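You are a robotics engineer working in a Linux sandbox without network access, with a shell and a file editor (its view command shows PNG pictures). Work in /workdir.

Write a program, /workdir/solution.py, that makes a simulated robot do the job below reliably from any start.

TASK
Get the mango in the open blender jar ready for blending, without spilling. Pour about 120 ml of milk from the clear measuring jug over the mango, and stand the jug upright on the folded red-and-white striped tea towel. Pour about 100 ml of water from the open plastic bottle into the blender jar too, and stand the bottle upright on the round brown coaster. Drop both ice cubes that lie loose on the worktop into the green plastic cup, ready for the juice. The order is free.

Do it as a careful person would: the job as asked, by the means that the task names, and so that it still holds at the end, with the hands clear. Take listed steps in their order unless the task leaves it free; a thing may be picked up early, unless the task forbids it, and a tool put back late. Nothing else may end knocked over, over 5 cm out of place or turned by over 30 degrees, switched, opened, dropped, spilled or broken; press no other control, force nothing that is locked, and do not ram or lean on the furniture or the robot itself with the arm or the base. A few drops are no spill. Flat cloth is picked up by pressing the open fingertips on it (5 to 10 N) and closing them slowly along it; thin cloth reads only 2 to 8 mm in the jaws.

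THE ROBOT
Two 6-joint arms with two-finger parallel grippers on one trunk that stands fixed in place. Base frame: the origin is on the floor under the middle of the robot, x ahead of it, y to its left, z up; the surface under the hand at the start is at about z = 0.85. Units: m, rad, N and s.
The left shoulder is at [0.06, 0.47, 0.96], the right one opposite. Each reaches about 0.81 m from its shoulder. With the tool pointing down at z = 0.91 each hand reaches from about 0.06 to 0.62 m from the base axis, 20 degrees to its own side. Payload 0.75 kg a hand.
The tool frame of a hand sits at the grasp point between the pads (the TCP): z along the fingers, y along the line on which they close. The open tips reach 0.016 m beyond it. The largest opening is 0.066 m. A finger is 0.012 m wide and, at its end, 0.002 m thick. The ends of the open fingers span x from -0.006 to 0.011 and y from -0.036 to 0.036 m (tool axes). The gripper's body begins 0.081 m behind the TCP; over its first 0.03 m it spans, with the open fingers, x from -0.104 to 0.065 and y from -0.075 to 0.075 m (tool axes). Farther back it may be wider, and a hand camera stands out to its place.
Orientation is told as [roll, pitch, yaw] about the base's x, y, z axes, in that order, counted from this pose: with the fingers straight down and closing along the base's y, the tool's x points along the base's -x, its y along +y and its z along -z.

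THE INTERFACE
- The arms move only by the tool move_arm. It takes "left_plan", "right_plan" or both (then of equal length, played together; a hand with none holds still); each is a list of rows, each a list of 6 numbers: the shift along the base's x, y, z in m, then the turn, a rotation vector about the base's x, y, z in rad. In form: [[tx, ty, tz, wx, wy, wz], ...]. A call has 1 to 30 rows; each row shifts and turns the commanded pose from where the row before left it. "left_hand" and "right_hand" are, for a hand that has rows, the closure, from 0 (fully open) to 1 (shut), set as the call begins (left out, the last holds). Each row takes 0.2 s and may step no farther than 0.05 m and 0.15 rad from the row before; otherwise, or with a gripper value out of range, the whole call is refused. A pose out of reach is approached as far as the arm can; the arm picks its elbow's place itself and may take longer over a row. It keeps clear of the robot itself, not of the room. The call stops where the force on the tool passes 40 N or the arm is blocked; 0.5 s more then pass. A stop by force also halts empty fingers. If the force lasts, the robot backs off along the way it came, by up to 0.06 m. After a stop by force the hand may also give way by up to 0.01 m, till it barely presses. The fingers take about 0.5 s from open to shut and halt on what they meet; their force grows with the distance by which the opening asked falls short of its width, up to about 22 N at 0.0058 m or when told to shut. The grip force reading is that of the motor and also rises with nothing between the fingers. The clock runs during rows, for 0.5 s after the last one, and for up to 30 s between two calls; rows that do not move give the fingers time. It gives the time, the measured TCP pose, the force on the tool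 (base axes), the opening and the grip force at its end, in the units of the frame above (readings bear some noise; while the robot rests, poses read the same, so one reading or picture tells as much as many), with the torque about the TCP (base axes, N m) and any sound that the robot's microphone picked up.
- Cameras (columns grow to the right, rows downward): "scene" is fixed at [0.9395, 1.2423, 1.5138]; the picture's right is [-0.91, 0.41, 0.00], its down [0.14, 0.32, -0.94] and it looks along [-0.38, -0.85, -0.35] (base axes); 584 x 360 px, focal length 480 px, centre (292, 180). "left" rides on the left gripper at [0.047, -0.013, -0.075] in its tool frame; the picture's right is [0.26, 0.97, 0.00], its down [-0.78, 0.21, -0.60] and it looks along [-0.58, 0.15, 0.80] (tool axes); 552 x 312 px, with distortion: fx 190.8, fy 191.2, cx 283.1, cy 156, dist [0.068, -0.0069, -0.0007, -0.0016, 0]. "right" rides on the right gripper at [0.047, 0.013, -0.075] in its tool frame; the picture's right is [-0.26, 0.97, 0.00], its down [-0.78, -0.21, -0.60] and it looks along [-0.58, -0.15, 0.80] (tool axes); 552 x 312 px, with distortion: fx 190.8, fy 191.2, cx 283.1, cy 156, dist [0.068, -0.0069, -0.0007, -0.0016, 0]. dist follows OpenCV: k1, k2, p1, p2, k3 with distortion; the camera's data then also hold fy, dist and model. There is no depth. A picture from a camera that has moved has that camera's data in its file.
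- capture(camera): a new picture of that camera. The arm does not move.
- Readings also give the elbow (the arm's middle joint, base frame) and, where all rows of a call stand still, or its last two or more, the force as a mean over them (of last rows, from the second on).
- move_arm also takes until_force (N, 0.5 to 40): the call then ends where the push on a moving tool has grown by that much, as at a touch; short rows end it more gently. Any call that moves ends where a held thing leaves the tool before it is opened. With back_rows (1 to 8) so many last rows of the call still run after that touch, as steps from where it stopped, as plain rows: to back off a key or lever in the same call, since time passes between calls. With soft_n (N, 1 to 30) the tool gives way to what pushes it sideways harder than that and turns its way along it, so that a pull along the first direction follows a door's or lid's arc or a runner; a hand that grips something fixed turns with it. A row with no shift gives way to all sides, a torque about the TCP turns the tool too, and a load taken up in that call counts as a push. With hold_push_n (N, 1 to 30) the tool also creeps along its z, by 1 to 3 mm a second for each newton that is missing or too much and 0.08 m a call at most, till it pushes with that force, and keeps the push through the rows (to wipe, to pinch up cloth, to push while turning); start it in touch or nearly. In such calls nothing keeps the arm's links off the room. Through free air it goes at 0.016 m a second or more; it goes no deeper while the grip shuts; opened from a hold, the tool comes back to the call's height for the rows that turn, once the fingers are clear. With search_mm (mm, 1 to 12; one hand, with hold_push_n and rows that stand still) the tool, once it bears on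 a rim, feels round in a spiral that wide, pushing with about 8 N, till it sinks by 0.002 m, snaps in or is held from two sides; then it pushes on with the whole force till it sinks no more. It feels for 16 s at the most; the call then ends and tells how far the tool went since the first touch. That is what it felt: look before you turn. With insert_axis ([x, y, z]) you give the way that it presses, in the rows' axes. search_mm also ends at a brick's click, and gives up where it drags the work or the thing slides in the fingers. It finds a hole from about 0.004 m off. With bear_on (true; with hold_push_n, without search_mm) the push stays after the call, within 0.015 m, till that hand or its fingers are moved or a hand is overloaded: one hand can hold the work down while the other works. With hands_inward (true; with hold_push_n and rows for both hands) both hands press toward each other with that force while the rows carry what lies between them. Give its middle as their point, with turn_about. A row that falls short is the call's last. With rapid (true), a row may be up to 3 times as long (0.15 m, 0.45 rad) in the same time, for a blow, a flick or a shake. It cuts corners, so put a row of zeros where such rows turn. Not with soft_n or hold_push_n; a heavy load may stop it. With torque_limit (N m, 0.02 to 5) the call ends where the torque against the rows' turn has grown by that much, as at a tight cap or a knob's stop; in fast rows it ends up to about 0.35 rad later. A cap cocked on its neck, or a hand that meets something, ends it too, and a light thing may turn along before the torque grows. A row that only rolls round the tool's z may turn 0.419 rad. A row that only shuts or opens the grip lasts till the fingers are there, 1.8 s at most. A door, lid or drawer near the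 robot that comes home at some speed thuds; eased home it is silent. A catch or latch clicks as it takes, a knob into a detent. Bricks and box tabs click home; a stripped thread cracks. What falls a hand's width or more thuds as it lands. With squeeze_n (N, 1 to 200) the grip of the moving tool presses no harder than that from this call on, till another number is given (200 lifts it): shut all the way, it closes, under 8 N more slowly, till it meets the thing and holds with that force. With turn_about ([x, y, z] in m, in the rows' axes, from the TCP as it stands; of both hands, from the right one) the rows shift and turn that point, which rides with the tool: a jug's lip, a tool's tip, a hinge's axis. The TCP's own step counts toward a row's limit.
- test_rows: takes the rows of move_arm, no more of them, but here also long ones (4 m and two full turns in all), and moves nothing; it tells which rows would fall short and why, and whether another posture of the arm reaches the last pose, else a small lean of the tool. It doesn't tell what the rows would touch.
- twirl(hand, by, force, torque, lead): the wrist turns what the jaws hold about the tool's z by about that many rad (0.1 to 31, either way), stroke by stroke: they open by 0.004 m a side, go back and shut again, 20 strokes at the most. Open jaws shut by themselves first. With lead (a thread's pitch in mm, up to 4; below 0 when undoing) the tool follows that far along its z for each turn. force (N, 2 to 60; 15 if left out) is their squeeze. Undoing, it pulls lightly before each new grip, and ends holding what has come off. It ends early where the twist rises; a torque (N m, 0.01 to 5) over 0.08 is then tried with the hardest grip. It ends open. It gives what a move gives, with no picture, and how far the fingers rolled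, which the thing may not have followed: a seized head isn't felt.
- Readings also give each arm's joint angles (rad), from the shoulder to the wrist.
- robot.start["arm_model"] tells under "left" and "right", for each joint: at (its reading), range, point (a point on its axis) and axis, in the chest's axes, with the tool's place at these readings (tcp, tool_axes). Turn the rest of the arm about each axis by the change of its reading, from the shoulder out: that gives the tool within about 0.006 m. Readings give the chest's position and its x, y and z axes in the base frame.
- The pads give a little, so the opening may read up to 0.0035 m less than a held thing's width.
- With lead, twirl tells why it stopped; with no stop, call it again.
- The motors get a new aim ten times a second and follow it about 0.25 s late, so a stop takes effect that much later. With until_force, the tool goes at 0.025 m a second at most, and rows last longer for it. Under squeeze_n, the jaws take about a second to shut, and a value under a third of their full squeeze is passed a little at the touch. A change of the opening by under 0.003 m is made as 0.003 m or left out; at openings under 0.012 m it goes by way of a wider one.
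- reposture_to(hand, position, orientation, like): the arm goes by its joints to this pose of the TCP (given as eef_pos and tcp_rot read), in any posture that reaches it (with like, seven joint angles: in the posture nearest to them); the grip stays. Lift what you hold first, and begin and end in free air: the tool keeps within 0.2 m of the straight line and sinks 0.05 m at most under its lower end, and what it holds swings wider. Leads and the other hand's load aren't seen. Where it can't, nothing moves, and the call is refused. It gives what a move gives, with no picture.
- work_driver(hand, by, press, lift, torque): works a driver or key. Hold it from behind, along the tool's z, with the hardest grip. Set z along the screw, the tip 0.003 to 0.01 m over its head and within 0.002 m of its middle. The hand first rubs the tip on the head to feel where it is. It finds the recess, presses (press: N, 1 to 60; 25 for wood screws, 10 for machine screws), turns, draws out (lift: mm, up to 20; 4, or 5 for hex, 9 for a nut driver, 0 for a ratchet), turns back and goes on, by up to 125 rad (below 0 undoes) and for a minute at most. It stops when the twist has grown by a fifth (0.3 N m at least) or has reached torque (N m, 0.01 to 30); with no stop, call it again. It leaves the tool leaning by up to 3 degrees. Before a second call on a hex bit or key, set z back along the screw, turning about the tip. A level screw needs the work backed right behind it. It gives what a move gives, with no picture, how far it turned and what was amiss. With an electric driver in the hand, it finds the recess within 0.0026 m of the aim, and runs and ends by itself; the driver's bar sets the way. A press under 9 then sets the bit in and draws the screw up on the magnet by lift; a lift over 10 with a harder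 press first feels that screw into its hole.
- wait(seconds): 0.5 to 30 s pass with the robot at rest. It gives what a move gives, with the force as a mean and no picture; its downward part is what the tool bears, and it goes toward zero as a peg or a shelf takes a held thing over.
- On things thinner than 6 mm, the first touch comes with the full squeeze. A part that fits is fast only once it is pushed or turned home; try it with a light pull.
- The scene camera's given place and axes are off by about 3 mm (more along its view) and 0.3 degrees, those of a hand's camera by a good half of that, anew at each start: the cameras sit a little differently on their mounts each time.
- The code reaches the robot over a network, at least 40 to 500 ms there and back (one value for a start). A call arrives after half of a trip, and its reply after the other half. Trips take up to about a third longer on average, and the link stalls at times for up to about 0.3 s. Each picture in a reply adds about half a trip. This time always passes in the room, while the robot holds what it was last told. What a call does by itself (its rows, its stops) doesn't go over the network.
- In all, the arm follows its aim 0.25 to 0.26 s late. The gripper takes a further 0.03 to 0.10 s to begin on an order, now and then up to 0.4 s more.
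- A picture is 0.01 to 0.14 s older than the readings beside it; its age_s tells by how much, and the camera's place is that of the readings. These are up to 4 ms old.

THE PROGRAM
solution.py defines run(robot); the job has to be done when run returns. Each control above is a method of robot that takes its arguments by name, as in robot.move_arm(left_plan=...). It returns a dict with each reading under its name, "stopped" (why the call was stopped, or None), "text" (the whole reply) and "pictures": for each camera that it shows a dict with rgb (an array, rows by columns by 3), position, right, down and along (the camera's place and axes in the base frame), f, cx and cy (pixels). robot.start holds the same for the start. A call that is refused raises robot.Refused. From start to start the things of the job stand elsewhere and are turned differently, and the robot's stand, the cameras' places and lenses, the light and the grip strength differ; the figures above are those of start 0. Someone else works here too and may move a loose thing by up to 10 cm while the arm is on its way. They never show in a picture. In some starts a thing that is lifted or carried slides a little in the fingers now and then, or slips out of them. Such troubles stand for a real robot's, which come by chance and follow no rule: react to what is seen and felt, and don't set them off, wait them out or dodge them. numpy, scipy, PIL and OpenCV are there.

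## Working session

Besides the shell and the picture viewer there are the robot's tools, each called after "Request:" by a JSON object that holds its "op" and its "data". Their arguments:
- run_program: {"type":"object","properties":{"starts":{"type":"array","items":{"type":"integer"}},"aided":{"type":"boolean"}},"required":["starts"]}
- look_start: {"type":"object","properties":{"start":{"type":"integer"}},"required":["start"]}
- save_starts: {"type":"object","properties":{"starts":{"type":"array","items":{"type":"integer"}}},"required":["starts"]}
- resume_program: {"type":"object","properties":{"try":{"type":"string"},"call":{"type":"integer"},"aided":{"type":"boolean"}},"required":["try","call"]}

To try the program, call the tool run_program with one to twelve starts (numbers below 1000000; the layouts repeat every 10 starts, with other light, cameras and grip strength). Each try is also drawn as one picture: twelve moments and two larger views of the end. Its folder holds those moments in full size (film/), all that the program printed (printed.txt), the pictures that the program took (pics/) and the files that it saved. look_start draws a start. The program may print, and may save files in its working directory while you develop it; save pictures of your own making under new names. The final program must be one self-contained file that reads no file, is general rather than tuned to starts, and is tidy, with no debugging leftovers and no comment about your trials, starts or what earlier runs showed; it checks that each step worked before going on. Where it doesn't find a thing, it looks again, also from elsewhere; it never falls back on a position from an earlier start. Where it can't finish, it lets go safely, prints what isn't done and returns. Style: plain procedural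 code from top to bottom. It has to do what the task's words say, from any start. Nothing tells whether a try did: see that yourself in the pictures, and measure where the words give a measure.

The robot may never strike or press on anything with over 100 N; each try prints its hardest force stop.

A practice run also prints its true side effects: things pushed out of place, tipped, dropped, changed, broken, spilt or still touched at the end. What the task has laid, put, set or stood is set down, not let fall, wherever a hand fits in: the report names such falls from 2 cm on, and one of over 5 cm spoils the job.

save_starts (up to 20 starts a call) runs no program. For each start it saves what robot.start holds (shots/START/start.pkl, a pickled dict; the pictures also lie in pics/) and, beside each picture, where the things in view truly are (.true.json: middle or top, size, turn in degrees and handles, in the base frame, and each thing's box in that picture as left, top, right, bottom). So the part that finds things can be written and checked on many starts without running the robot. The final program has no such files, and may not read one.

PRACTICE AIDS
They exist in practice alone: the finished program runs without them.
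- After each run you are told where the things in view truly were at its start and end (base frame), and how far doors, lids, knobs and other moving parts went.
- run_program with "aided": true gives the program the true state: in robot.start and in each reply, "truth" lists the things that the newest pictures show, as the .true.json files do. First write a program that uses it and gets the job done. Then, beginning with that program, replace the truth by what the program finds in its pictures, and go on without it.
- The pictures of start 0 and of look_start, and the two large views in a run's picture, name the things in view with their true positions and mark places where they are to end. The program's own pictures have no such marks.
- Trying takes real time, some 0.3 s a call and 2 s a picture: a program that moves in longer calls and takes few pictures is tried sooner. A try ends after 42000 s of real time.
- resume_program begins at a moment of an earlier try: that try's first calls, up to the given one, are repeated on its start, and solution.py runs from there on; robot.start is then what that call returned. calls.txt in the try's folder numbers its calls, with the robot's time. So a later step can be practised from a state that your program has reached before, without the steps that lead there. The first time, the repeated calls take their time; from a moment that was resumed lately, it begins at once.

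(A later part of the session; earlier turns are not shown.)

```bash
cd /workdir/dev/src; cat 10_base.py 20_calib.py
```

```text
from itertools import product

import cv2
import numpy as np
from scipy import ndimage
from scipy.linalg import block_diag
from scipy.optimize import least_squares
from scipy.sparse.csgraph import dijkstra
from scipy.spatial.distance import cdist
from scipy.spatial.transform import Rotation

TABLE = 0.85
UP = np.array([0.0, 0.0, 1.0])
SIDE = {"left": -1, "right": 1}
OTHER = {"left": "right", "right": "left"}
OPEN = 0.066
HAND_DOWN = np.diag([-1.0, 1.0, -1.0])
JOINT_LOW = np.array([-3.05, -1.81, 0.035, -3.05, -1.83, -3.05])
JOINT_HIGH = np.array([3.05, 1.22, 3.10, 3.05, 2.19, 3.05])
WRIST_TO_TCP = 0.1997

# What is known of each arm: its commanded pose, its joints, its camera's mount and their errors.
arms = {"left": {}, "right": {}}
# Where the things of the job stand: the middle of the foot and the heading of each.
things = {}
# Boxes over the parts of the worktop that the job doesn't use, each as its lowest and its highest corner.
keep_out = []

# Outlines as rows of height and radius.
JAR = np.array([[0, 0.049], [0.035, 0.050], [0.105, 0.056], [0.226, 0.0615]])
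JUG = np.array([[0, 0.050], [0.145, 0.0595]])
BOTTLE = np.array([[0, 0.031], [0.135, 0.032], [0.165, 0.024], [0.19, 0.0135], [0.213, 0.0135]])
CUP = np.array([[0, 0.027], [0.1, 0.036]])
HEIGHT = {"coaster": 0.006, "towel": 0.015, "cup": 0.1, "jar": 0.226, "jug": 0.145, "bottle": 0.213, "ice": 0.023}
FOOT = {"coaster": 0.05, "towel": 0.08, "cup": 0.03, "jar": 0.05, "jug": 0.05, "bottle": 0.032, "ice": 0.012}


class Trouble(Exception):
    """A step that did not work."""


def kind_of(name):
    return name.split()[0]


def held():
    return [arm["load"]["name"] for arm in arms.values() if arm["load"]]


# ---------------------------------------------------------------- geometry and kinematics

def rot_y(a):
    c, s = np.cos(a), np.sin(a)
    return np.array([[c, 0, s], [0, 1.0, 0], [-s, 0, c]])


def rot_z(a):
    c, s = np.cos(a), np.sin(a)
    return np.array([[c, -s, 0], [s, c, 0], [0, 0, 1.0]])


def turn(vector):
    return cv2.Rodrigues(np.asarray(vector, float))[0]


def turn_vector(R):
    return Rotation.from_matrix(R).as_rotvec()


def from_rpy(rpy):
    return Rotation.from_euler("xyz", rpy).as_matrix() @ HAND_DOWN


def to_rpy(R):
    return Rotation.from_matrix(R @ HAND_DOWN.T).as_euler("xyz")


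def level(heading):
    return np.array([np.cos(heading), np.sin(heading), 0.0])


def heading_of(v):
    return np.arctan2(v[1], v[0])


def tool_axes(heading, pitch):
    """The tool's axes when it points this way, this far below the level, and closes on a level line."""
    return rot_z(heading) @ rot_y(pitch + np.pi / 2)


def unit(v):
    return v / np.linalg.norm(v, axis=-1, keepdims=True)


def wrap(a):
    return (a + np.pi) % (2 * np.pi) - np.pi


def ring(radius, height, n=12):
    a = np.linspace(0, 2 * np.pi, n, endpoint=False)
    return np.c_[radius * np.cos(a), radius * np.sin(a), np.full(n, height)]


def shoulder(hand):
    return np.array([0.06, -0.47 * SIDE[hand], 0.96])


def forward(hand, q):
    """The TCP's position and axes, and the places of the elbow and the wrist."""
    s = SIDE[hand]
    waist = rot_z(s * q[0])
    elbow = shoulder(hand) + waist @ rot_y(q[1]) @ [0.06, 0, 0.3]
    forearm = waist @ rot_y(q[1] + q[2])
    wrist = elbow + 0.3 * forearm[:, 2]
    R = forearm @ rot_z(s * q[3]) @ rot_y(q[4]) @ rot_z(s * q[5])
    return wrist + WRIST_TO_TCP * R[:, 2], R, elbow, wrist


def solutions(hand, p, R):
    """The joints that put the TCP at this pose: one set for each bend of the wrist, or none if it is too far."""
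    s = SIDE[hand]
    d = p - WRIST_TO_TCP * R[:, 2] - shoulder(hand)
    upper, crank = np.hypot(0.06, 0.3), np.arctan2(0.06, 0.3)
    cosine = (d @ d - upper ** 2 - 0.09) / (0.6 * upper)
    if abs(cosine) > 1:
        return []
    bend = np.arccos(cosine)
    q0 = np.arctan2(d[1], d[0])
    q1 = np.arctan2(np.hypot(d[0], d[1]), d[2]) - np.arctan2(0.3 * np.sin(bend), upper + 0.3 * cosine) - crank
    M = (rot_z(q0) @ rot_y(q1 + bend + crank)).T @ R
    return [np.array([s * q0, q1, bend + crank, s * np.arctan2(g * M[1, 2], g * M[0, 2]),
                      g * np.arccos(np.clip(M[2, 2], -1, 1)), s * np.arctan2(g * M[2, 1], -g * M[2, 0])])
            for g in (1, -1)]


def inverse(hand, p, R, near):
    return min(solutions(hand, p, R), key=lambda q: np.abs(q - near).sum(), default=None)


def read_joints(reply, hand):
    return np.delete(reply[hand + "_joint angles"], 2)


# ---------------------------------------------------------------- cameras

def make_view(picture, hand=None):
    """A picture with its lens and its place. A hand's view also keeps the joint readings."""
    R = Rotation.from_matrix(np.array([picture[k] for k in ("right", "down", "along")]).T).as_matrix()
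    view = {"rgb": np.asarray(picture["rgb"]), "R": R, "t": np.array(picture["position"], float), "hand": hand,
            "K": np.array([[picture["f"], 0, picture["cx"]], [0, picture.get("fy", picture["f"]), picture["cy"]],
                           [0, 0, 1]]) - [[0, 0, 0.5], [0, 0, 0.5], [0, 0, 0]],
            "dist": np.array(picture.get("dist", np.zeros(5)), float)}
    if hand and "mount" in arms[hand]:
        offset, axes = arms[hand]["mount"]
        view["q"] = inverse(hand, view["t"] - R @ axes.T @ offset, R @ axes.T, arms[hand]["q"])
        view["R"], view["t"] = camera_pose(hand, view["q"], arms[hand]["error"])
    return view


def camera_pose(hand, q, error):
    """Where a hand's camera truly is; error holds six joint offsets and the mount's shift and turn."""
    p, R = forward(hand, q + error[:6])[:2]
    offset, axes = arms[hand]["mount"]
    return R @ turn(error[9:]) @ axes, p + R @ (offset + error[6:9])


def project(view, points):
    """Pixels of points; those beside or behind the camera land far outside the picture."""
    c = (np.asarray(points, float) - view["t"]) @ view["R"]
    ahead = c[..., 2] > 0.42 * np.linalg.norm(c, axis=-1)
    depth = np.where(ahead, c[..., 2], 1.0)
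    x, y = c[..., 0] / depth, c[..., 1] / depth
    k1, k2, p1, p2, k3 = view["dist"]
    r2 = x * x + y * y
    gain = 1 + r2 * (k1 + r2 * (k2 + r2 * k3))
    K = view["K"]
    u = K[0, 0] * (x * gain + 2 * p1 * x * y + p2 * (r2 + 2 * x * x)) + K[0, 2]
    v = K[1, 1] * (y * gain + p1 * (r2 + 2 * y * y) + 2 * p2 * x * y) + K[1, 2]
    return np.where(ahead[..., None], np.stack([u, v], -1), -1000.0)


def undistort(view, pixels):
    pixels = np.asarray(pixels, float).reshape(-1, 1, 2)
    flat = cv2.undistortPointsIter(pixels, view["K"], view["dist"], None, None, (3, 30, 1e-8)).reshape(-1, 2)
    return np.c_[flat, np.ones(len(flat))]


def at_height(view, pixels, z):
    """Where the rays through these pixels meet the level plane at height z."""
    rays = undistort(view, pixels) @ view["R"].T
    return view["t"] + rays * ((z - view["t"][2]) / np.minimum(rays[:, 2], -1e-3))[:, None]


def set_up_arm(start, hand):
    p, R = np.array(start[hand + "_eef_pos"]), from_rpy(start[hand + "_tcp_rot"])
    view = make_view(start["pictures"][hand])
    q = read_joints(start, hand)
    arms[hand].update(q=q, home=q, width=OPEN, load=None, error=np.zeros(12),
                      mount=(R.T @ (view["t"] - p), R.T @ view["R"]))


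# ---------------------------------------------------------------- finding the arms' errors

ERROR_SPREAD = np.tile(np.r_[np.radians([3, 1, 1, 4, 3, 3]), [0.0015] * 3, np.radians([0.2] * 3)], 2)


def finger_mask(views):
    """The pixels that the open fingers cover: dark in nearly all views of one hand."""
    grey = np.array([v["rgb"].mean(2) for v in views])
    grey /= np.percentile(grey, 85, axis=(1, 2), keepdims=True)
    dark = cv2.morphologyEx((np.percentile(grey, 70, axis=0) < 0.55).astype(np.uint8), cv2.MORPH_OPEN, np.ones((3, 3)))
    patches = ndimage.label(dark)[0]
    return (dark > 0) & (np.bincount(patches.ravel())[patches] > 5000)


def features(view):
    free = ~ndimage.binary_dilation(arms[view["hand"]]["fingers"], iterations=6)
    sift = cv2.SIFT_create(contrastThreshold=0.012, edgeThreshold=8, enable_precise_upscale=True)
    keys, codes = sift.detectAndCompute(cv2.cvtColor(view["rgb"], cv2.COLOR_RGB2GRAY), free.astype(np.uint8))
    small = np.array([k.size < 12 for k in keys])
    codes = codes[small]
    return undistort(view, np.array([k.pt for k in keys])[small]), np.sqrt(codes / codes.sum(1, keepdims=True))


def match_features(found):
    """Rows of view, view, feature, feature for mutual and distinct best matches."""
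    rows = []
    for a in range(len(found)):
        for b in range(a):
            alike = found[a][1] @ found[b][1].T
            i, j = np.arange(len(alike)), alike.argmax(1)
            second, best = np.sqrt(np.maximum(2 - 2 * np.sort(alike, 1)[:, -2:].T, 0))
            good = (alike.argmax(0)[j] == i) & (best < 0.8 * second)
            rows += [(a, b, m, n) for m, n in zip(i[good], j[good])]
    return np.array(rows)


def camera_poses(views, errors):
    poses = [camera_pose(v["hand"], v["q"], errors[:12] if v["hand"] == "left" else errors[12:]) for v in views]
    return np.array([R for R, _ in poses]), np.array([t for _, t in poses])


def ray_gaps(R, t, a, b, ray_a, ray_b):
    """By what angle matched rays miss each other."""
    u, v = unit(np.einsum("nij,nj->ni", R[a], ray_a)), unit(np.einsum("nij,nj->ni", R[b], ray_b))
    nu, nv = np.cross(t[b] - t[a], u), np.cross(t[b] - t[a], v)
    return (nu * v).sum(1) / np.sqrt((nu ** 2).sum(1) + (nv ** 2).sum(1) + 1e-12)


def make_tracks(found, matches, R, t, tolerance):
    """Chains matches into points in space; gives the points and rows of view, point, x, y."""
    groups = {}
    for a, b, i, j in matches:
        joined = groups.get((a, i), {(a, i)}) | groups.get((b, j), {(b, j)})
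        groups.update(dict.fromkeys(joined, joined))
    points, seen = [], []
    for group in {id(g): sorted(g) for g in groups.values()}.values():
        cams = np.array([a for a, _ in group])
        rays = np.array([found[a][0][i] for a, i in group])
        d = unit(np.einsum("nij,nj->ni", R[cams], rays))
        weight = np.ones(len(d))
        for _ in range(4):
            across = (np.eye(3) - d[:, :, None] * d[:, None]) * weight[:, None, None]
            point = np.linalg.solve(across.sum(0) + 1e-9 * np.eye(3), np.einsum("nij,nj->i", across, t[cams]))
            miss = np.linalg.norm(unit(point - t[cams]) - d, axis=1)
            weight = 1 / (1 + (miss / tolerance) ** 2)
        good = miss < tolerance
        if len(set(cams[good])) >= 2 and good.mean() > 0.6 and 0.1 < np.linalg.norm(point - t[cams[0]]) < 2.5:
            seen += [(a, len(points), ray[0], ray[1]) for a, ray in zip(cams[good], rays[good])]
            points.append(point)
    return np.array(points), np.array(seen)


def adjust_bundle(views, errors, points, seen, heights):
    """Refines the arms' errors together with the points; heights is NaN for a point at no known height."""
    cams, ids = seen[:, 0].astype(int), seen[:, 1].astype(int)
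    n, known = len(views), np.isfinite(heights)
    play = np.zeros((n, 6))
    play_spread = np.tile([0.0004] * 3 + [0.001] * 3, n)
    prior = np.diag(np.r_[ERROR_SPREAD, play_spread] ** -2.0)
    for _ in range(12):
        R, t = camera_poses(views, errors)
        moved = [camera_poses(views, errors + step) for step in 1e-5 * np.eye(24)]
        effect = np.array([np.c_[t2 - t, turn_vector(R2 @ R.transpose(0, 2, 1))].ravel() / 1e-5 for R2, t2 in moved])
        effect = np.c_[effect.T, np.eye(6 * n)]
        R, t = Rotation.from_rotvec(play[:, 3:]).as_matrix() @ R, t + play[:, :3]
        arm = points[ids] - t[cams]
        c = np.einsum("nji,nj->ni", R[cams], arm)
        miss = c[:, :2] / c[:, 2:] - seen[:, 2:]
        weight = 1 / (0.003 ** 2 + (miss ** 2).sum(1))
        lens = np.zeros((len(c), 2, 3))
        lens[:, 0, 0] = lens[:, 1, 1] = 1 / c[:, 2]
        lens[:, :, 2] = -c[:, :2] / c[:, 2:] ** 2
        by_point = lens @ R[cams].transpose(0, 2, 1)
        by_camera = np.concatenate([-by_point, np.cross(by_point, arm[:, None])], 2)
        both = np.concatenate([by_camera, by_point, miss[:, :, None]], 2)
        products = weight[:, None, None] * both.transpose(0, 2, 1) @ both
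        of_camera, of_point, mixed = np.zeros((n, 10, 10)), np.zeros((len(points), 10, 10)), np.zeros((n, len(points), 6, 3))
        np.add.at(of_camera, cams, products)
        np.add.at(of_point, ids, products)
        np.add.at(mixed, (cams, ids), products[:, :6, 6:9])
        above = points[known, 2] - heights[known]
        pull = 1 / (0.003 ** 2 + above ** 2)
        of_point[known, 8, 8] += pull
        of_point[known, 8, 9] += pull * above
        spread = np.linalg.inv(of_point[:, 6:9, 6:9] + np.eye(3))
        reduced = np.einsum("apij,pjk->aipk", mixed, spread).reshape(6 * n, -1)
        mixed = mixed.transpose(0, 2, 1, 3).reshape(6 * n, -1)
        normal = block_diag(*of_camera[:, :6, :6]) - reduced @ mixed.T
        slope = of_camera[:, :6, 9].ravel() - reduced @ of_point[:, 6:9, 9].ravel()
        step = -np.linalg.solve(effect.T @ normal @ effect + prior, effect.T @ slope + prior @ np.r_[errors, play.ravel()])
        errors, play = errors + step[:24], play + step[24:].reshape(n, 6)
        points = points - np.einsum("pij,pj->pi", spread, of_point[:, 6:9, 9] + (mixed.T @ effect @ step).reshape(-1, 3))
    return errors, points, np.linalg.norm(miss, axis=1)


def calibrate(views):
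    """Finds both arms' errors from features that their views share, and corrects the views' places."""
    for hand in arms:
        arms[hand]["fingers"] = finger_mask([v for v in views if v["hand"] == hand])
    found = [features(v) for v in views]
    matches = match_features(found)
    pairs = (matches[:, 0], matches[:, 1], np.array([found[a][0][i] for a, _, i, _ in matches]),
             np.array([found[b][0][j] for _, b, _, j in matches]))
    errors = np.zeros(24)
    for scale in (0.04, 0.015, 0.005):
        errors = least_squares(lambda e: np.r_[ray_gaps(*camera_poses(views, e), *pairs) / scale, e / ERROR_SPREAD],
                               errors, loss="cauchy", x_scale=ERROR_SPREAD, max_nfev=10).x
    for tolerance in (0.012, 0.006):
        R, t = camera_poses(views, errors)
        points, seen = make_tracks(found, matches[np.abs(ray_gaps(R, t, *pairs)) < tolerance], R, t, tolerance)
        errors, points, miss = adjust_bundle(views, errors, points, seen, known_heights(views, points, seen))
    arms["left"]["error"], arms["right"]["error"] = errors[:12], errors[12:]
    for view in views:
        view["R"], view["t"] = camera_pose(view["hand"], view["q"], arms[view["hand"]]["error"])
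    return points, seen, miss
```

```bash
cd /workdir/dev/src; cat 25_plan.py 30_motion.py
```

```text
# ---------------------------------------------------------------- keeping clear

# Balls (x, y, z, radius) in the tool's axes; those of a finger are counted from its pad.
FINGER_BALLS = np.array([[0.002, 0.003, 0.010, 0.007], [0.002, 0.007, -0.005, 0.011], [-0.008, 0.012, -0.025, 0.012],
                         [0.010, 0.012, -0.025, 0.012], [-0.017, 0.016, -0.046, 0.015], [0.019, 0.016, -0.046, 0.015],
                         [0, 0.018, -0.066, 0.02]])
HAND_BALLS = np.array([[0, y, -0.09, 0.027] for y in (-0.06, -0.03, 0, 0.03, 0.06)]
                      + [[0.052, 0, -0.08, 0.024], [-0.082, 0, -0.118, 0.036], [-0.045, 0, -0.12, 0.025],
                         [0, 0, -0.13, 0.042], [0, 0, -0.17, 0.042]])

# Upright posts that enclose each thing, as rows of distance along its heading, radius and height.
POSTS = {"jar": [[0, 0.062, 0.232], [0.075, 0.015, 0.22], [0.1, 0.016, 0.22]],
         "jug": [[0, 0.06, 0.146], [0.058, 0.014, 0.146], [-0.075, 0.014, 0.136], [-0.094, 0.014, 0.136]],
         "bottle": [[0, 0.033, 0.15], [0, 0.025, 0.18], [0, 0.016, 0.214]],
         "cup": [[0, 0.037, 0.101]],
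         "ice": [[0, 0.016, 0.024]]}


def true_joints(hand):
    return arms[hand]["q"] + arms[hand]["error"][:6]


def tool_pose(hand):
    return forward(hand, true_joints(hand))[:2]


def hand_balls(load, width):
    finger = FINGER_BALLS + [0, width / 2, 0, 0]
    return np.vstack([load["skin"] if load else np.zeros((0, 4)), finger, finger * [1, -1, 1, 1], HAND_BALLS])


def arm_balls(hand, q, width):
    """Balls that enclose what the hand holds, the hand and, in the last six rows, the forearm."""
    p, R, elbow, wrist = forward(hand, q)
    balls = hand_balls(arms[hand]["load"], width)
    balls[:, :3] = p + balls[:, :3] @ R.T
    return np.vstack([balls, np.c_[np.linspace(wrist, elbow, 6), np.full(6, 0.04)]]), elbow


def surroundings(hand, but=None):
    """All that this arm has to keep clear of."""
    posts = [[*shoulder(h)[:2], 0.07, shoulder(h)[2]] for h in arms]
    for name, thing in things.items():
        if name != but and name not in held():
            posts += [[*(thing["at"] + along * level(thing["heading"]))[:2], radius, thing["at"][2] + height]
                      for along, radius, height in POSTS.get(kind_of(name), [])]
    other = OTHER[hand]
    return {"posts": np.array(posts), "balls": arm_balls(other, true_joints(other), arms[other]["width"])[0]}


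def clearance(hand, q, room, width):
    """The smallest gap between the arm with its load and the room; the worktop itself may be touched."""
    balls, elbow = arm_balls(hand, q, width)
    c, posts = balls[:, :3], room["posts"]
    beside, above = cdist(c[:, :2], posts[:, :2]) - posts[:, 2], c[:, 2:] - posts[:, 3]
    gaps = np.hypot(np.maximum(beside, 0), np.maximum(above, 0)) + np.minimum(np.maximum(beside, above), 0)
    gaps = np.minimum(gaps.min(1), (cdist(c, room["balls"][:, :3]) - room["balls"][:, 3]).min(1) - 0.015)
    gaps[:-6] = np.minimum(gaps[:-6], cdist(c[:-6], np.linspace(shoulder(hand), elbow, 6)).min(1) - 0.035)
    for low, high in keep_out:
        outside = np.maximum(low - c, c - high)
        gaps = np.minimum(gaps, np.linalg.norm(np.maximum(outside, 0), axis=1) + np.minimum(outside.max(1), 0))
    return (np.minimum(gaps, c[:, 2] - TABLE + 0.03) - balls[:, 3]).min()


def eased(n):
    """n fractions up to 1 that start and end slowly."""
    return 0.5 - 0.5 * np.cos(np.pi * np.arange(1, n + 1) / n)


def between(start, end, f):
    return start[0] + f * (end[0] - start[0]), turn(f * turn_vector(end[1] @ start[1].T)) @ start[1]


def line(start, end, step=0.03, swing=0.09):
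    """Poses along a straight line, at most this far apart."""
    far, spin = np.linalg.norm(end[0] - start[0]), np.linalg.norm(turn_vector(end[1] @ start[1].T))
    return [between(start, end, f) for f in eased(int(np.ceil(1.57 * max(far / step, spin / swing, 0.1))))]


def in_range(hand, q):
    read = q - arms[hand]["error"][:6]
    return (read > JOINT_LOW).all() and (read < JOINT_HIGH).all()


def joint_path(hand, poses, q):
    """The joints along these poses, or None where the arm can't follow them."""
    path = []
    for pose in poses:
        new = inverse(hand, *pose, q)
        if new is None or np.abs(new - q).max() > 0.6 or not in_range(hand, new):
            return None
        path.append(new)
        q = new
    return path


def awkwardness(hand, path):
    """Grows near the joints' limits, a straight wrist and a stretched or folded elbow."""
    read = np.array(path) - arms[hand]["error"][:6]
    spare = np.minimum(read - JOINT_LOW, JOINT_HIGH - read).min()
    bend, elbow = np.abs(read[:, 4]).min(), read[:, 2]
    return (3 * max(0.25 - spare, 0) + 3 * max(0.45 - bend, 0) + 30 * max(0.25 - bend, 0)
            + 2 * max(1.05 - elbow.min(), 0) + max(elbow.max() - 2.4, 0) + 0.05 * np.abs(read[:, [3, 5]]).max())


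def choose(hand, options, room, width, least=0.006):
    """Ranks options, each with a cost and poses to pass in straight lines, by cost, comfort and clearance."""
    able = []
    for option in options:
        firsts = [q for q in solutions(hand, *option["poses"][0]) if in_range(hand, q)]
        if firsts and all(solutions(hand, *pose) for pose in option["poses"]):
            poses = [pose for a, b in zip(option["poses"], option["poses"][1:]) for pose in line(a, b, 0.04, 0.2)]
            for path in filter(None, (joint_path(hand, option["poses"][:1] + poses, q) for q in firsts)):
                detour = 0.08 * np.abs(path[0] - true_joints(hand)).sum()
                able.append(dict(option, path=path, cost=option["cost"] + awkwardness(hand, path) + detour))
    ranked = []
    for option in sorted(able, key=lambda o: o["cost"]):
        if sum(o["cost"] < option["cost"] for o in ranked) >= 6:
            break
        gap = min(clearance(hand, q, room, width) for q in option["path"])
        if gap > least:
            ranked.append(dict(option, gap=gap, cost=option["cost"] + 40 * max(0.03 - gap, 0)))
    return sorted(ranked, key=lambda o: o["cost"])


def hop_is_safe(hand, a, b, room, margin):
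    """Whether turning all joints evenly from a to b stays clear, near the straight line and, with a vessel, upright."""
    start, end, load = forward(hand, a)[0], forward(hand, b)[0], arms[hand]["load"]
    steps = np.linspace(0, 1, int(np.abs((b - a) * [2, 2, 1.5, 1, 1, 1]).max() / 0.08) + 3)[1:-1]
    for f in sorted(steps, key=lambda f: abs(f - 0.5)):
        q = a + f * (b - a)
        p, R = forward(hand, q)[:2]
        if p[2] < min(start[2], end[2]) - 0.025 or np.linalg.norm(p - start - f * (end - start)) > 0.12:
            return False
        if load and load["liquid"] and (R @ load["axes"])[2, 2] < np.cos(0.3):
            return False
        if clearance(hand, q, room, arms[hand]["width"]) < margin:
            return False
    return True


def waypoints(hand, a, b):
    """Postures above the line from a to b, and some with a nearly straight wrist, where its bend can change sides."""
    start, end = forward(hand, a)[:2], forward(hand, b)[:2]
    points = [np.array([waist, lean, 1.9 - lean, roll, bend, -roll]) for waist, lean, roll, bend in
              product(np.linspace(a[0], b[0], 3), (-0.6, -0.25, 0.1), (-1.4, 0, 1.4), (-0.25, 0.25))]
    for f, lift, out, spin in product(np.linspace(0, 1, 5), (0, 0.07, 0.15, 0.25), (-0.1, 0, 0.1), (-0.6, 0, 0.6)):
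        if out == 0 or spin == 0:
            p, R = between(start, end, f)
            points += solutions(hand, p + lift * UP + out * level(heading_of(p - shoulder(hand))), rot_z(spin) @ R)
    return [q for q in points if in_range(hand, q) and q[2] > 0.7 and abs(q[4]) > 0.2]


def find_route(hand, goal):
    """Joint postures that lead safely from here to the goal, or None."""
    room, width = surroundings(hand), arms[hand]["width"]
    nodes = [true_joints(hand), goal]
    margins = [min(0.03, clearance(hand, q, room, width) - 0.003) for q in nodes]
    if hop_is_safe(hand, *nodes, room, min(margins)):
        return [goal]
    nodes += [q for q in waypoints(hand, *nodes) if clearance(hand, q, room, width) > 0.035]
    margins += [0.03] * (len(nodes) - 2)
    cost = 0.6 + cdist(*[np.array(nodes) * [2, 2, 1.5, 0.6, 0.8, 0.5]] * 2) ** 1.5
    checked = set()
    for _ in range(2000):
        before, route = dijkstra(cost, indices=0, return_predecessors=True)[1], [1]
        while route[0] > 0:
            route.insert(0, before[route[0]])
        if route[0] < 0:
            break
        for i, j in set(zip(route, route[1:])) - checked:
            if not hop_is_safe(hand, nodes[i], nodes[j], room, min(margins[i], margins[j])):
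                cost[i, j] = np.inf
                break
            checked.add((i, j))
        else:
            return [nodes[i] for i in route[1:]]
    return None


# ---------------------------------------------------------------- moving

def note(reply):
    for hand in arms:
        arms[hand].update(q=read_joints(reply, hand), width=reply[hand + "_grip_width"])
    return reply


def look(robot, hand):
    reply = note(robot.capture(camera=hand))
    return dict(make_view(reply["pictures"][hand], hand), time=reply["time_s"])


def hop(robot, hand, q, splits=3):
    """Turns all joints evenly to this true posture, in halves where the robot refuses it or stops short."""
    read = q - arms[hand]["error"][:6]
    p, R = forward(hand, read)[:2]
    try:
        note(robot.reposture_to(hand=hand, position=p.tolist(), orientation=to_rpy(R).tolist(),
                                like=np.insert(read, 2, 0).tolist()))
    except robot.Refused:
        pass
    reached, axes = forward(hand, arms[hand]["q"])[:2]
    if np.linalg.norm(reached - p) > 0.04 or np.linalg.norm(turn_vector(axes @ R.T)) > 0.1:
        if splits == 0:
            raise Trouble(f"the {hand} arm was held up")
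        hop(robot, hand, (true_joints(hand) + q) / 2, splits - 1)
        hop(robot, hand, q, splits - 1)


def travel(robot, hand, options, purpose):
    """Goes to the first pose of the first option to which there is a safe way, and gives that option."""
    for option in options[:6]:
        route = find_route(hand, option["path"][0])
        if route:
            for q in route:
                hop(robot, hand, q)
            return option
    raise Trouble(f"the {hand} arm finds no safe way to {purpose}")


def follow(robot, hand, poses, rest=1, **options):
    """Leads the true TCP through these poses, one to a row, and gives the last reply."""
    path = joint_path(hand, poses, true_joints(hand))
    if path is None:
        raise Trouble(f"the {hand} arm can't reach that far")
    read = [forward(hand, q)[:2] for q in [arms[hand]["q"]] + [q - arms[hand]["error"][:6] for q in path]]
    rows = [np.r_[b[0] - a[0], turn_vector(b[1] @ a[1].T)].tolist() for a, b in zip(read, read[1:])]
    rows += [[0.0] * 6] * rest
    for k in range(0, len(rows), 30):
        reply = note(robot.move_arm(**{hand + "_plan": rows[k:k + 30]}, **options))
        if reply["stopped"]:
            break
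    return reply


def move(robot, hand, pose, step=0.02, swing=0.07, **options):
    return follow(robot, hand, line(tool_pose(hand), pose, step, swing), **options)


def settle(robot, hand, pose, tolerance=0.002, tries=3):
    """Takes up what the joints' friction and sag have left between the tool and this pose."""
    for _ in range(tries):
        p, R = tool_pose(hand)
        if np.linalg.norm(p - pose[0]) < tolerance and np.linalg.norm(turn_vector(R @ pose[1].T)) < 8 * tolerance:
            break
        move(robot, hand, pose)


def grip(robot, hand, width, rows=4, **options):
    closure = float(np.clip(1 - width / OPEN, 0, 1))
    return note(robot.move_arm(**{hand + "_plan": [[0.0] * 6] * rows, hand + "_hand": closure}, **options))
```

```bash
cd /workdir/dev/src; cat 40_see.py 60_options.py
```

```text
# ---------------------------------------------------------------- finding things in pictures

def solid(*rings):
    return np.vstack([ring(radius, height, 36) for height, radius in rings])


def box(side, low, high):
    return np.array(list(product((-side / 2, side / 2), (-side / 2, side / 2), (low, high))))


# What each thing looks like: convex parts, each with its colour and the height up to which its outline counts.
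LOOKS = {"coaster": [("cork", solid((0.001, 0.05), (0.006, 0.05)), 1)],
         "towel": [("red", box(0.157, 0.003, 0.014), 1)],
         "cup": [("green", solid(*CUP), 1)],
         "jar": [("cream", solid((0.034, 0.047), (0.105, 0.053)), 0.09), ("black", solid((0, 0.049), (0.033, 0.049)), 0.03)],
         "jug": [("cream", solid((0.004, 0.049), (0.025, 0.05)), 0.012), ("line", solid((0.145, 0.0608)), 1)],
         "bottle": [("blue", solid((0.196, 0.0155), (0.2, 0.0155)), 1), ("blue", solid((0.057, 0.032), (0.1, 0.032)), 0.06)],
         "ice": [("icy", box(0.0225, 0, 0.0225), 1)]}
CONVINCING = {"coaster": 0.25, "towel": 0.15, "cup": 0.25, "jar": 0.2, "jug": 0.2, "bottle": 0.15, "ice": 0.1}
# Rows of level and ml for the jar; the mango takes up part of the room below 0.15 m.
JAR_SCALE = np.array([[0.0863, -98], [0.1063, 0], [0.1207, 70], [0.1351, 164], [0.1465, 246], [0.15, 277], [0.2, 780]])


def ramp(values, low, high):
    return np.clip((values - low) / (high - low), 0, 1)


def colours(view):
    """How much each pixel looks like each colour, judged against the white worktop; NaN under the fingers."""
    if "colours" not in view:
        rgb = np.log(cv2.GaussianBlur(view["rgb"].astype(np.float32), (0, 0), 0.6) + 4)
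        dim, bright = np.percentile(rgb[..., 2], [60, 92])
        rgb -= np.median(rgb[(rgb[..., 2] >= dim) & (rgb[..., 2] <= bright)], axis=0)
        red, blue, light = rgb[..., 0] - rgb[..., 1], rgb[..., 2] - rgb[..., 1], rgb[..., 1]
        pale = ndimage.binary_erosion((np.hypot(red, blue) < 0.11) & (light > -0.55), iterations=2)
        maps = {
            "cork": ramp(red, 0.07, 0.19) * ramp(red, 0.45, 0.33) * ramp(blue, -0.12, -0.28) * ramp(blue, -0.7, -0.5),
            "red": ndimage.grey_closing(ramp(red, 0.15, 0.45) * ramp(blue, -0.35, -0.2), 9),
            "green": ramp(red, -0.1, -0.4) * ramp(blue, -0.1, -0.35),
            "cream": ramp(blue, -0.04, -0.14) * ramp(red, 0.18, 0.12) * ramp(red, -0.1, -0.03) * ramp(light, -1, -0.7),
            "black": ramp(light, -0.5, -1.1) * ramp(np.hypot(red, blue), 0.35, 0.2),
            "blue": ramp(blue - red, 0.06, 0.28) * ramp(blue, 0, 0.08),
            "icy": np.where(pale, 12 * (blue - red) - 5 * light, np.float32(np.nan)),
            "line": ramp(ndimage.black_tophat(light, 7), 0.02, 0.2),
            "mark": ramp(ndimage.white_tophat(cv2.GaussianBlur(red, (0, 0), 0.6), 7), 0.01, 0.06),
            "light": light}
        covered = ndimage.binary_dilation(arms[view["hand"]]["fingers"], iterations=4)
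        view["colours"] = {name: np.where(covered, np.float32(np.nan), m) for name, m in maps.items()}
    return view["colours"]


def sample(view, image, points):
    """The image's values where this table of points shows; NaN outside it."""
    pixels = project(view, points).astype(np.float32)
    return cv2.remap(image, pixels[..., 0], pixels[..., 1], cv2.INTER_LINEAR, borderValue=(np.nan,) * 4)


def outline(eye, body):
    """Points along a convex body's outline as this eye sees it, and the outward direction at each."""
    ahead = unit(body.mean(0) - eye)
    across = unit(np.cross(ahead, [0.6, 0.48, 0.64]))
    flat = (body - eye) @ np.c_[across, np.cross(ahead, across)] / ((body - eye) @ ahead)[:, None]
    corners = cv2.convexHull(flat.astype(np.float32), returnPoints=False).ravel()
    loop = body[np.r_[corners, corners[0]]]
    length = np.r_[0, np.linalg.norm(np.diff(loop, axis=0), axis=1).cumsum()]
    points = np.array([np.interp(np.linspace(0, length[-1], 48, endpoint=False), length, c) for c in loop.T]).T
    return points, unit(np.cross(np.roll(points, -1, 0) - np.roll(points, 1, 0), points - eye))


def likeness(views, kind, at, heading, shifts, reach):
    """For each shift of the thing, how fully its colours end at its outline: up to 1."""
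    weights, total = [np.linalg.norm(view["t"] - at) ** -2 for view in views], np.zeros(len(shifts))
    offsets = reach * np.array([-1, -0.65, -0.3, 0.3, 0.65, 1])[:, None, None]
    for colour, body, top in LOOKS[kind]:
        steps, shown = 0, 0
        for view, weight in zip(views, weights):
            points, out = outline(view["t"], at + body @ rot_z(heading).T)
            across = (points + offsets * out)[:, points[:, 2] < at[2] + top]
            if across.size:
                values = sample(view, colours(view)[colour], across.reshape(-1, 3) + shifts[:, None])
                inner, outer = values.reshape(len(shifts), 2, 3, -1).max(2).swapaxes(0, 1)
                step = np.sort(np.nan_to_num(np.clip(inner - outer, -1, 1)))
                steps += weight * (step[:, :24] if kind == "ice" else step).mean(1)  # Faint ice has to show all round.
                shown += weight * np.isfinite(sample(view, colours(view)["light"], across)).mean()
        total += steps / max(shown, 0.7 * max(weights))
    return total / len(LOOKS[kind])


def grid(xs, ys):
    return np.stack(np.meshgrid(xs, ys, 0.0, indexing="ij"), -1)[:, :, 0]


def in_view(views, point):
    return [v for v in views if (np.abs(project(v, point) - v["K"][:2, 2]) < v["K"][:2, 2] + 10).all()]


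def spout_heading(views, at):
    """Where the jug's spout points, from the bulge of its rim and the red marks of its scale; and how clear that is."""
    headings, beside = np.radians(np.arange(360))[:, None], np.radians(np.arange(-16, 17, 4))
    marks = np.array([0.036, 0.067, 0.095, 0.121])
    signs = [("line", 1, beside, 0.0585 + 0.0125 * np.exp(-(beside / 0.345) ** 2), 0.145),
             ("line", -1, beside, 0.0585, 0.145),
             ("mark", 1, 1.66, np.interp(marks, *JUG.T), marks),
             ("mark", -1, 1.66, np.interp(marks, *JUG.T), marks - 0.014)]
    score = 0
    for colour, sign, angle, radius, height in signs:
        points = at + np.stack(np.broadcast_arrays(radius * np.cos(headings + angle), radius * np.sin(headings + angle), height), -1)
        values = np.array([sample(view, colours(view)[colour], points) for view in views])
        weights = np.isfinite(values) / np.array([np.linalg.norm(view["t"] - at) for view in views])[:, None, None] ** 2
        usual = np.nansum(values * weights) / (weights.sum() + 1e-6)
        score += sign * (np.nansum((values - usual) * weights, 0) / (weights.sum(0) + 3)).mean(1)
    score = ndimage.gaussian_filter1d(score, 1.5, mode="wrap")
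    best = score.argmax()
    return headings[best, 0], score[best] - np.roll(score, -best)[20:-20].max()


def fit(views, kind, at):
    """Shifts and turns the thing, in ever finer steps, to where it best fits the views."""
    views, heading = in_view(views, at + LOOKS[kind][0][1].mean(0)), 0.0
    if not views:
        return {"at": at, "heading": heading, "score": 0.0}
    for step, swing in ((0.005, 0.39), (0.002, 0.15), (0.0007, 0.06)):
        step *= {"ice": 0.6, "towel": 2}.get(kind, 1)
        shifts = step * grid(range(-4, 5), range(-4, 5)).reshape(-1, 3)
        headings = heading + swing * np.arange(-2, 3) if kind in ("towel", "ice") else [0.0]
        scores = np.array([likeness(views, kind, at, h, shifts, 0.0015 + step) for h in headings])
        i, j = np.unravel_index(scores.argmax(), scores.shape)
        at, heading = at + shifts[j], headings[i]
    return {"at": at, "heading": heading, "score": likeness(views, kind, at, heading, np.zeros((1, 3)), 0.005)[0]}


def blur(values, sigma):
    """Gaussian means that leave out NaNs, and the share of numbers in each."""
    share = ndimage.gaussian_filter(np.isfinite(values).astype(np.float32), sigma)
    return ndimage.gaussian_filter(np.nan_to_num(values), sigma) / (share + 1e-3), share


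def likely_places(views, kind, floor, count):
    """The places on this grid where patches of the thing's colours and size stand out most."""
    votes = 1
    for colour, body, _ in LOOKS[kind][:1 if kind == "jug" else 2]:
        size, total, shown = np.abs(body[:, 0]).max() / (floor[1, 0, 0] - floor[0, 0, 0]), 0, 1
        for view in views:
            values = sample(view, colours(view)[colour], floor + body.mean(0))
            (centre, share), (around, wider) = blur(values, 0.55 * size), blur(values, 1.3 * size)
            weight = ramp(np.minimum(share, wider + 0.15), 0.6, 0.95) * (0.35 / np.linalg.norm(floor - view["t"], axis=2)) ** 2
            total, shown = total + weight * np.clip(centre - around, -0.5, 0.5), shown + weight
        vote = total / shown  # What runs on sideways, like the worktop's edge, is no patch.
        votes = votes * np.maximum(vote - ndimage.grey_opening(np.maximum(vote, 0), (1, int(4 * size))), 0)
    peaks = (votes == ndimage.maximum_filter(votes, 7)) & (votes > 0)
    return floor[peaks][np.argsort(-votes[peaks])[:count]]


def search(views, name, middle, span, count=3):
    """Fits of a thing that stands within these spans of the middle and not within another, the best first."""
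    kind, floor = kind_of(name), middle + grid(*[np.arange(-s, s, 0.005) for s in span])
    others = [(t["at"], FOOT[kind_of(n)] + FOOT[kind] - 0.012) for n, t in things.items()
              if n != name and n not in held() and abs(t["at"][2] - middle[2]) < 0.002]
    fits = [fit(views, kind, at) for at in likely_places(views, kind, floor, count)]
    return sorted((f for f in fits if all(np.linalg.norm(f["at"] - at) > room for at, room in others)),
                  key=lambda f: -f["score"])


def is_in_place(view, name):
    """Whether the view shows the thing where it was last seen; if so, that place is refined."""
    thing, kind = things[name], kind_of(name)
    found = fit([view], kind, thing["at"])
    if found["score"] < CONVINCING[kind] or np.linalg.norm(found["at"] - thing["at"]) > 0.012:
        return False
    thing["at"] = found["at"]
    return True


def recognise(views, name):
    """Searches the views for a thing that may have been moved; notes its place and tells whether that is sure."""
    thing, kind = things[name], kind_of(name)
    fits = [f for f in search(views, name, thing["at"], (0.14, 0.14)) if f["score"] > CONVINCING[kind]]
    if not fits:
        return False
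    found, sure = fits[0], len(views) > 1 or np.linalg.norm(fits[0]["at"] - thing["at"]) < 0.012
    if kind == "jug":
        found["heading"], clearness = spout_heading(views, found["at"])
        sure = clearness > 0.3 and (len(views) > 1 or sure and abs(wrap(found["heading"] - thing["heading"])) < 0.1)
    if kind == "jar":
        found["heading"] = thing["heading"]
    thing.update(found)
    return sure


def jar_content(view):
    """How many ml the jar holds above its first level, read off the liquid's edge on the near wall."""
    at, heights = things["jar"]["at"], np.arange(0.08, 0.2, 0.00025)
    around = np.array([level(heading_of(view["t"] - at) + a) for a in np.linspace(-0.6, 0.6, 41)])
    points = at + (np.interp(heights, *JAR.T)[:, None, None] - 0.003) * around + heights[:, None, None] * UP
    wall = sample(view, cv2.cvtColor(view["rgb"].astype(np.float32) / 255, cv2.COLOR_RGB2Lab), points)
    wall = ndimage.gaussian_filter(np.nan_to_num(wall), (1, 1, 0))
    change = np.median(np.linalg.norm(wall[24:] - ndimage.uniform_filter1d(wall, 24, axis=0)[:-24], axis=2), axis=1)
    edges = np.flatnonzero(change[40:] > max(0.25 * change[40:].max(), 3.5 * np.median(change[:40]), 2.5))
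    if len(edges) == 0:
        raise Trouble("the level in the jar can't be seen")
    near = slice(edges[0] + 32, edges[0] + 50)
    rise = np.maximum.accumulate(change[near])
    return np.interp(np.interp(rise[-1] / 2, rise, heights[24:][near]), *JAR_SCALE.T)


def known_heights(views, points, seen):
    """The coaster's height for features that lie on it, NaN for all others."""
    on_cork = np.zeros(len(points))
    for k, view in enumerate(views):
        rows = seen[seen[:, 0] == k]
        if len(rows):
            rays = np.c_[rows[:, 2:], np.ones(len(rows))] @ view["R"].T
            on_cork[rows[:, 1].astype(int)] += sample(view, colours(view)["cork"], view["t"] + rays[None])[0] > 0.7
    return np.where((on_cork >= 2) & (np.abs(points[:, 2] - TABLE) < 0.025), TABLE + HEIGHT["coaster"], np.nan)

# ---------------------------------------------------------------- ways to grasp, pour, watch and set down

HANDLE_RADIUS = 0.0965
ROUND = np.radians(np.arange(0, 360, 10))


def skin_of(name):
    """Points on a thing's surface, in its own axes."""
    if name == "jug":
        rings = [ring(np.interp(z, *JUG.T), z, 16) for z in np.linspace(0, 0.145, 6)]
        return np.vstack(rings + [[[0.07, 0, 0.145], [-0.103, 0, 0.135], [-0.103, 0, 0.03]]])
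    if name == "bottle":
        return np.vstack([ring(np.interp(z, *BOTTLE.T), z, 8) for z in (0, 0.035, 0.07, 0.1, 0.135, 0.165, 0.19, 0.213)])
    return np.vstack([ring(0.016, z, 6) for z in (0, 0.023)])


def set_load(hand, name, foot, axes):
    """Notes how a thing with this foot and these axes sits in the hand."""
    p, R = tool_pose(hand)
    skin = (foot - p + skin_of(name) @ axes.T) @ R
    arms[hand]["load"] = {"name": name, "liquid": name in ("jug", "bottle"), "foot": R.T @ (foot - p), "axes": R.T @ axes,
                          "skin": np.c_[skin, np.zeros(len(skin))], "width": arms[hand]["width"]}


def holding_pose(load, foot, axes):
    """The tool's pose that gives the held thing this foot and these axes."""
    R = axes @ load["axes"].T
    return foot - R @ load["foot"], R


def grasp_options(name):
    """Each option starts at a pose from which the camera sees the thing, and ends with the fingers round it."""
    at, own = things[name]["at"], things[name]["heading"]
    options = []
    if name == "bottle":  # The jaws barely span it, so they slide down over its shoulder.
        for heading, pitch in product(ROUND, (15, 20, 25)):
            R, p = tool_axes(heading, np.radians(pitch)), at + 0.078 * UP + 0.019 * level(heading)
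            peek = p + 0.12 * UP - 0.1 * level(heading), tool_axes(heading, np.radians(48))
            options.append({"cost": 0.02 * abs(pitch - 20), "poses": [peek, (p + 0.11 * UP, R), (p, R)]})
    elif name == "jug":  # One finger goes inside the handle's hook, so that the jug can't swing.
        for side, pitch in product((-1, 1), (15, 20, 25, 30)):
            R, p = tool_axes(own + side * np.pi / 2, np.radians(pitch)), at + 0.087 * UP - HANDLE_RADIUS * level(own)
            steep = tool_axes(own + side * np.pi / 2, np.radians(50))
            for back in (0.075, 0.05):
                poses = [(p - back * R[:, 2] + 0.04 * UP, steep), (p - back * R[:, 2], R), (p, R)]
                options.append({"cost": 0.02 * abs(pitch - 20) + 10 * (0.075 - back), "poses": poses})
    else:
        for quarter, askew, pitch in product(range(4), (-0.2, 0, 0.2), (90, 75, 60, 48)):
            R, p = tool_axes(own + quarter * np.pi / 2 + askew, np.radians(pitch)), at + 0.012 * UP
            p = p - 0.007 * R[:, 2]
            poses = [(p - 0.075 * R[:, 2] + 0.012 * R[:, 0], R), (p - 0.04 * R[:, 2], R), (p, R)]
            options.append({"cost": 0.01 * (90 - pitch) + 2 * abs(askew), "poses": poses})
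    return options


def pouring_pose(load, heading, twist, tilt):
    """The vessel tipped toward this heading, its lip just clear of the jar; it is over the jar from 45 degrees on."""
    lip = [0.07, 0, 0.145] if load["name"] == "jug" else 0.012 * level(-twist) + 0.213 * UP
    axes = turn(tilt * level(heading + np.pi / 2)) @ rot_z(heading + twist)
    back = np.interp(np.degrees(tilt), [10, 45], [0.08, 0.015]) * level(heading)
    p, R = holding_pose(load, -back - axes @ lip, axes)
    balls = hand_balls(load, load["width"])
    c, radius = p + balls[:, :3] @ R.T, balls[:, 3]
    outside = np.maximum(np.linalg.norm(c[:, :2], axis=1) - radius - 0.075, 0)
    return things["jar"]["at"] + p + (JAR[-1, 0] + 0.024 + (radius - c[:, 2] - 1.5 * outside).max()) * UP, R


def pouring_options(load):
    if load["name"] == "jug":
        twists = [(t, 0.002 * t * t) for t in (-20, -10, 0, 10, 20)]
    else:
        across = np.degrees(heading_of(load["axes"][1]))
        twists = [(half - across + t, 0.0005 * t * t) for half in (0, 180) for t in (-15, 0, 15)]
    return [{"cost": cost, "heading": heading, "twist": np.radians(twist),
             "poses": [pouring_pose(load, heading, np.radians(twist), tilt) for tilt in np.radians([10, 28, 45, 60, 75, 92])]}
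            for heading, (twist, cost) in product(ROUND, twists)]


def viewing_pose(hand, target, heading, dip, distance):
    """The tool's pose in which its camera, this far off and this far above, sees the target ahead of the fingertips."""
    R = tool_axes(heading, dip + 0.3)
    return target - distance * (np.cos(dip) * level(heading) - np.sin(dip) * UP) - R @ (arms[hand]["mount"][0] * [1, 0, 1]), R


def is_hidden(eye, targets, room):
    """Whether something stands between the eye and any of these points."""
    c, posts = np.vstack([np.linspace(eye, target, 25) for target in targets]), room["posts"]
    in_post = (cdist(c[:, :2], posts[:, :2]) < posts[:, 2]) & (c[:, 2:] < posts[:, 3])
    return in_post.any() or (cdist(c, room["balls"][:, :3]) < room["balls"][:, 3] + 0.01).any()


def viewing_options(hand, name, room, earlier=(), dips=(45, 60, 75)):
    """Poses from which this hand's camera has a free view of a thing, unlike the earlier views."""
    kind, options = kind_of(name), []
    at, nearest = things[name]["at"], 0.22 + 0.6 * HEIGHT[kind] + 0.5 * FOOT[kind]
    for heading, dip, farther in product(ROUND[::2], dips, (0, 0.07, 0.16)):
        p, R = viewing_pose(hand, at + HEIGHT[kind] / 2 * UP, heading, np.radians(dip), nearest + farther)
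        eye = p + R @ arms[hand]["mount"][0]
        hidden = np.mean([is_hidden(eye, [point], room) for point in at + ring(FOOT[kind], 0.005, 6)])
        alike = sum(max(0.15 - np.linalg.norm(eye - view["t"]), 0) for view in earlier)
        if hidden < 0.4:
            options.append({"cost": 0.012 * abs(dip - 70) + 4 * farther + 4 * hidden + 15 * alike, "poses": [(p, R)]})
    return options


def watching_options(hand, room):
    """Poses from which this hand's camera has a free view of the level in the jar."""
    at, options = things["jar"]["at"], []
    for heading, dip, distance in product(ROUND, (8, 16, 24), (0.2, 0.25)):
        p, R = viewing_pose(hand, at + 0.125 * UP, heading, np.radians(dip), distance)
        wall = [at + z * UP - 0.066 * level(heading + a) for z in (0.085, 0.15) for a in (-0.5, 0, 0.5)]
        if not is_hidden(p + R @ arms[hand]["mount"][0], wall, room):
            options.append({"cost": 0.03 * dip + 6 * distance, "poses": [(p, R)]})
    return options


def standing_options(load, foot):
    options = []
    for heading in ROUND:
        p, R = holding_pose(load, foot, rot_z(heading))
        if load["name"] == "bottle":
            away = [p + 0.12 * UP, p + 0.13 * UP - 0.09 * level(heading_of(R[:, 2]))]
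        else:
            away = [p - 0.07 * R[:, 2]]
        options.append({"cost": 0, "foot": foot, "poses": [(point, R) for point in [p + 0.07 * UP, p] + away]})
    return options


def dropping_options(load):
    """Ways to bring the held cube just inside the cup's rim."""
    cube, options = load["foot"] + 0.012 * load["axes"][:, 2], []
    for heading, pitch in product(ROUND[::2], (90, 78, 66)):
        R = tool_axes(heading, np.radians(pitch))
        p = things["cup"]["at"] + (CUP[-1, 0] - 0.006) * UP - R @ cube
        poses = [(p + 0.08 * UP + 0.035 * R[:, 0], R), (p + 0.04 * UP, R), (p, R)]
        options.append({"cost": 0.012 * (90 - pitch), "poses": poses})
    return options
```

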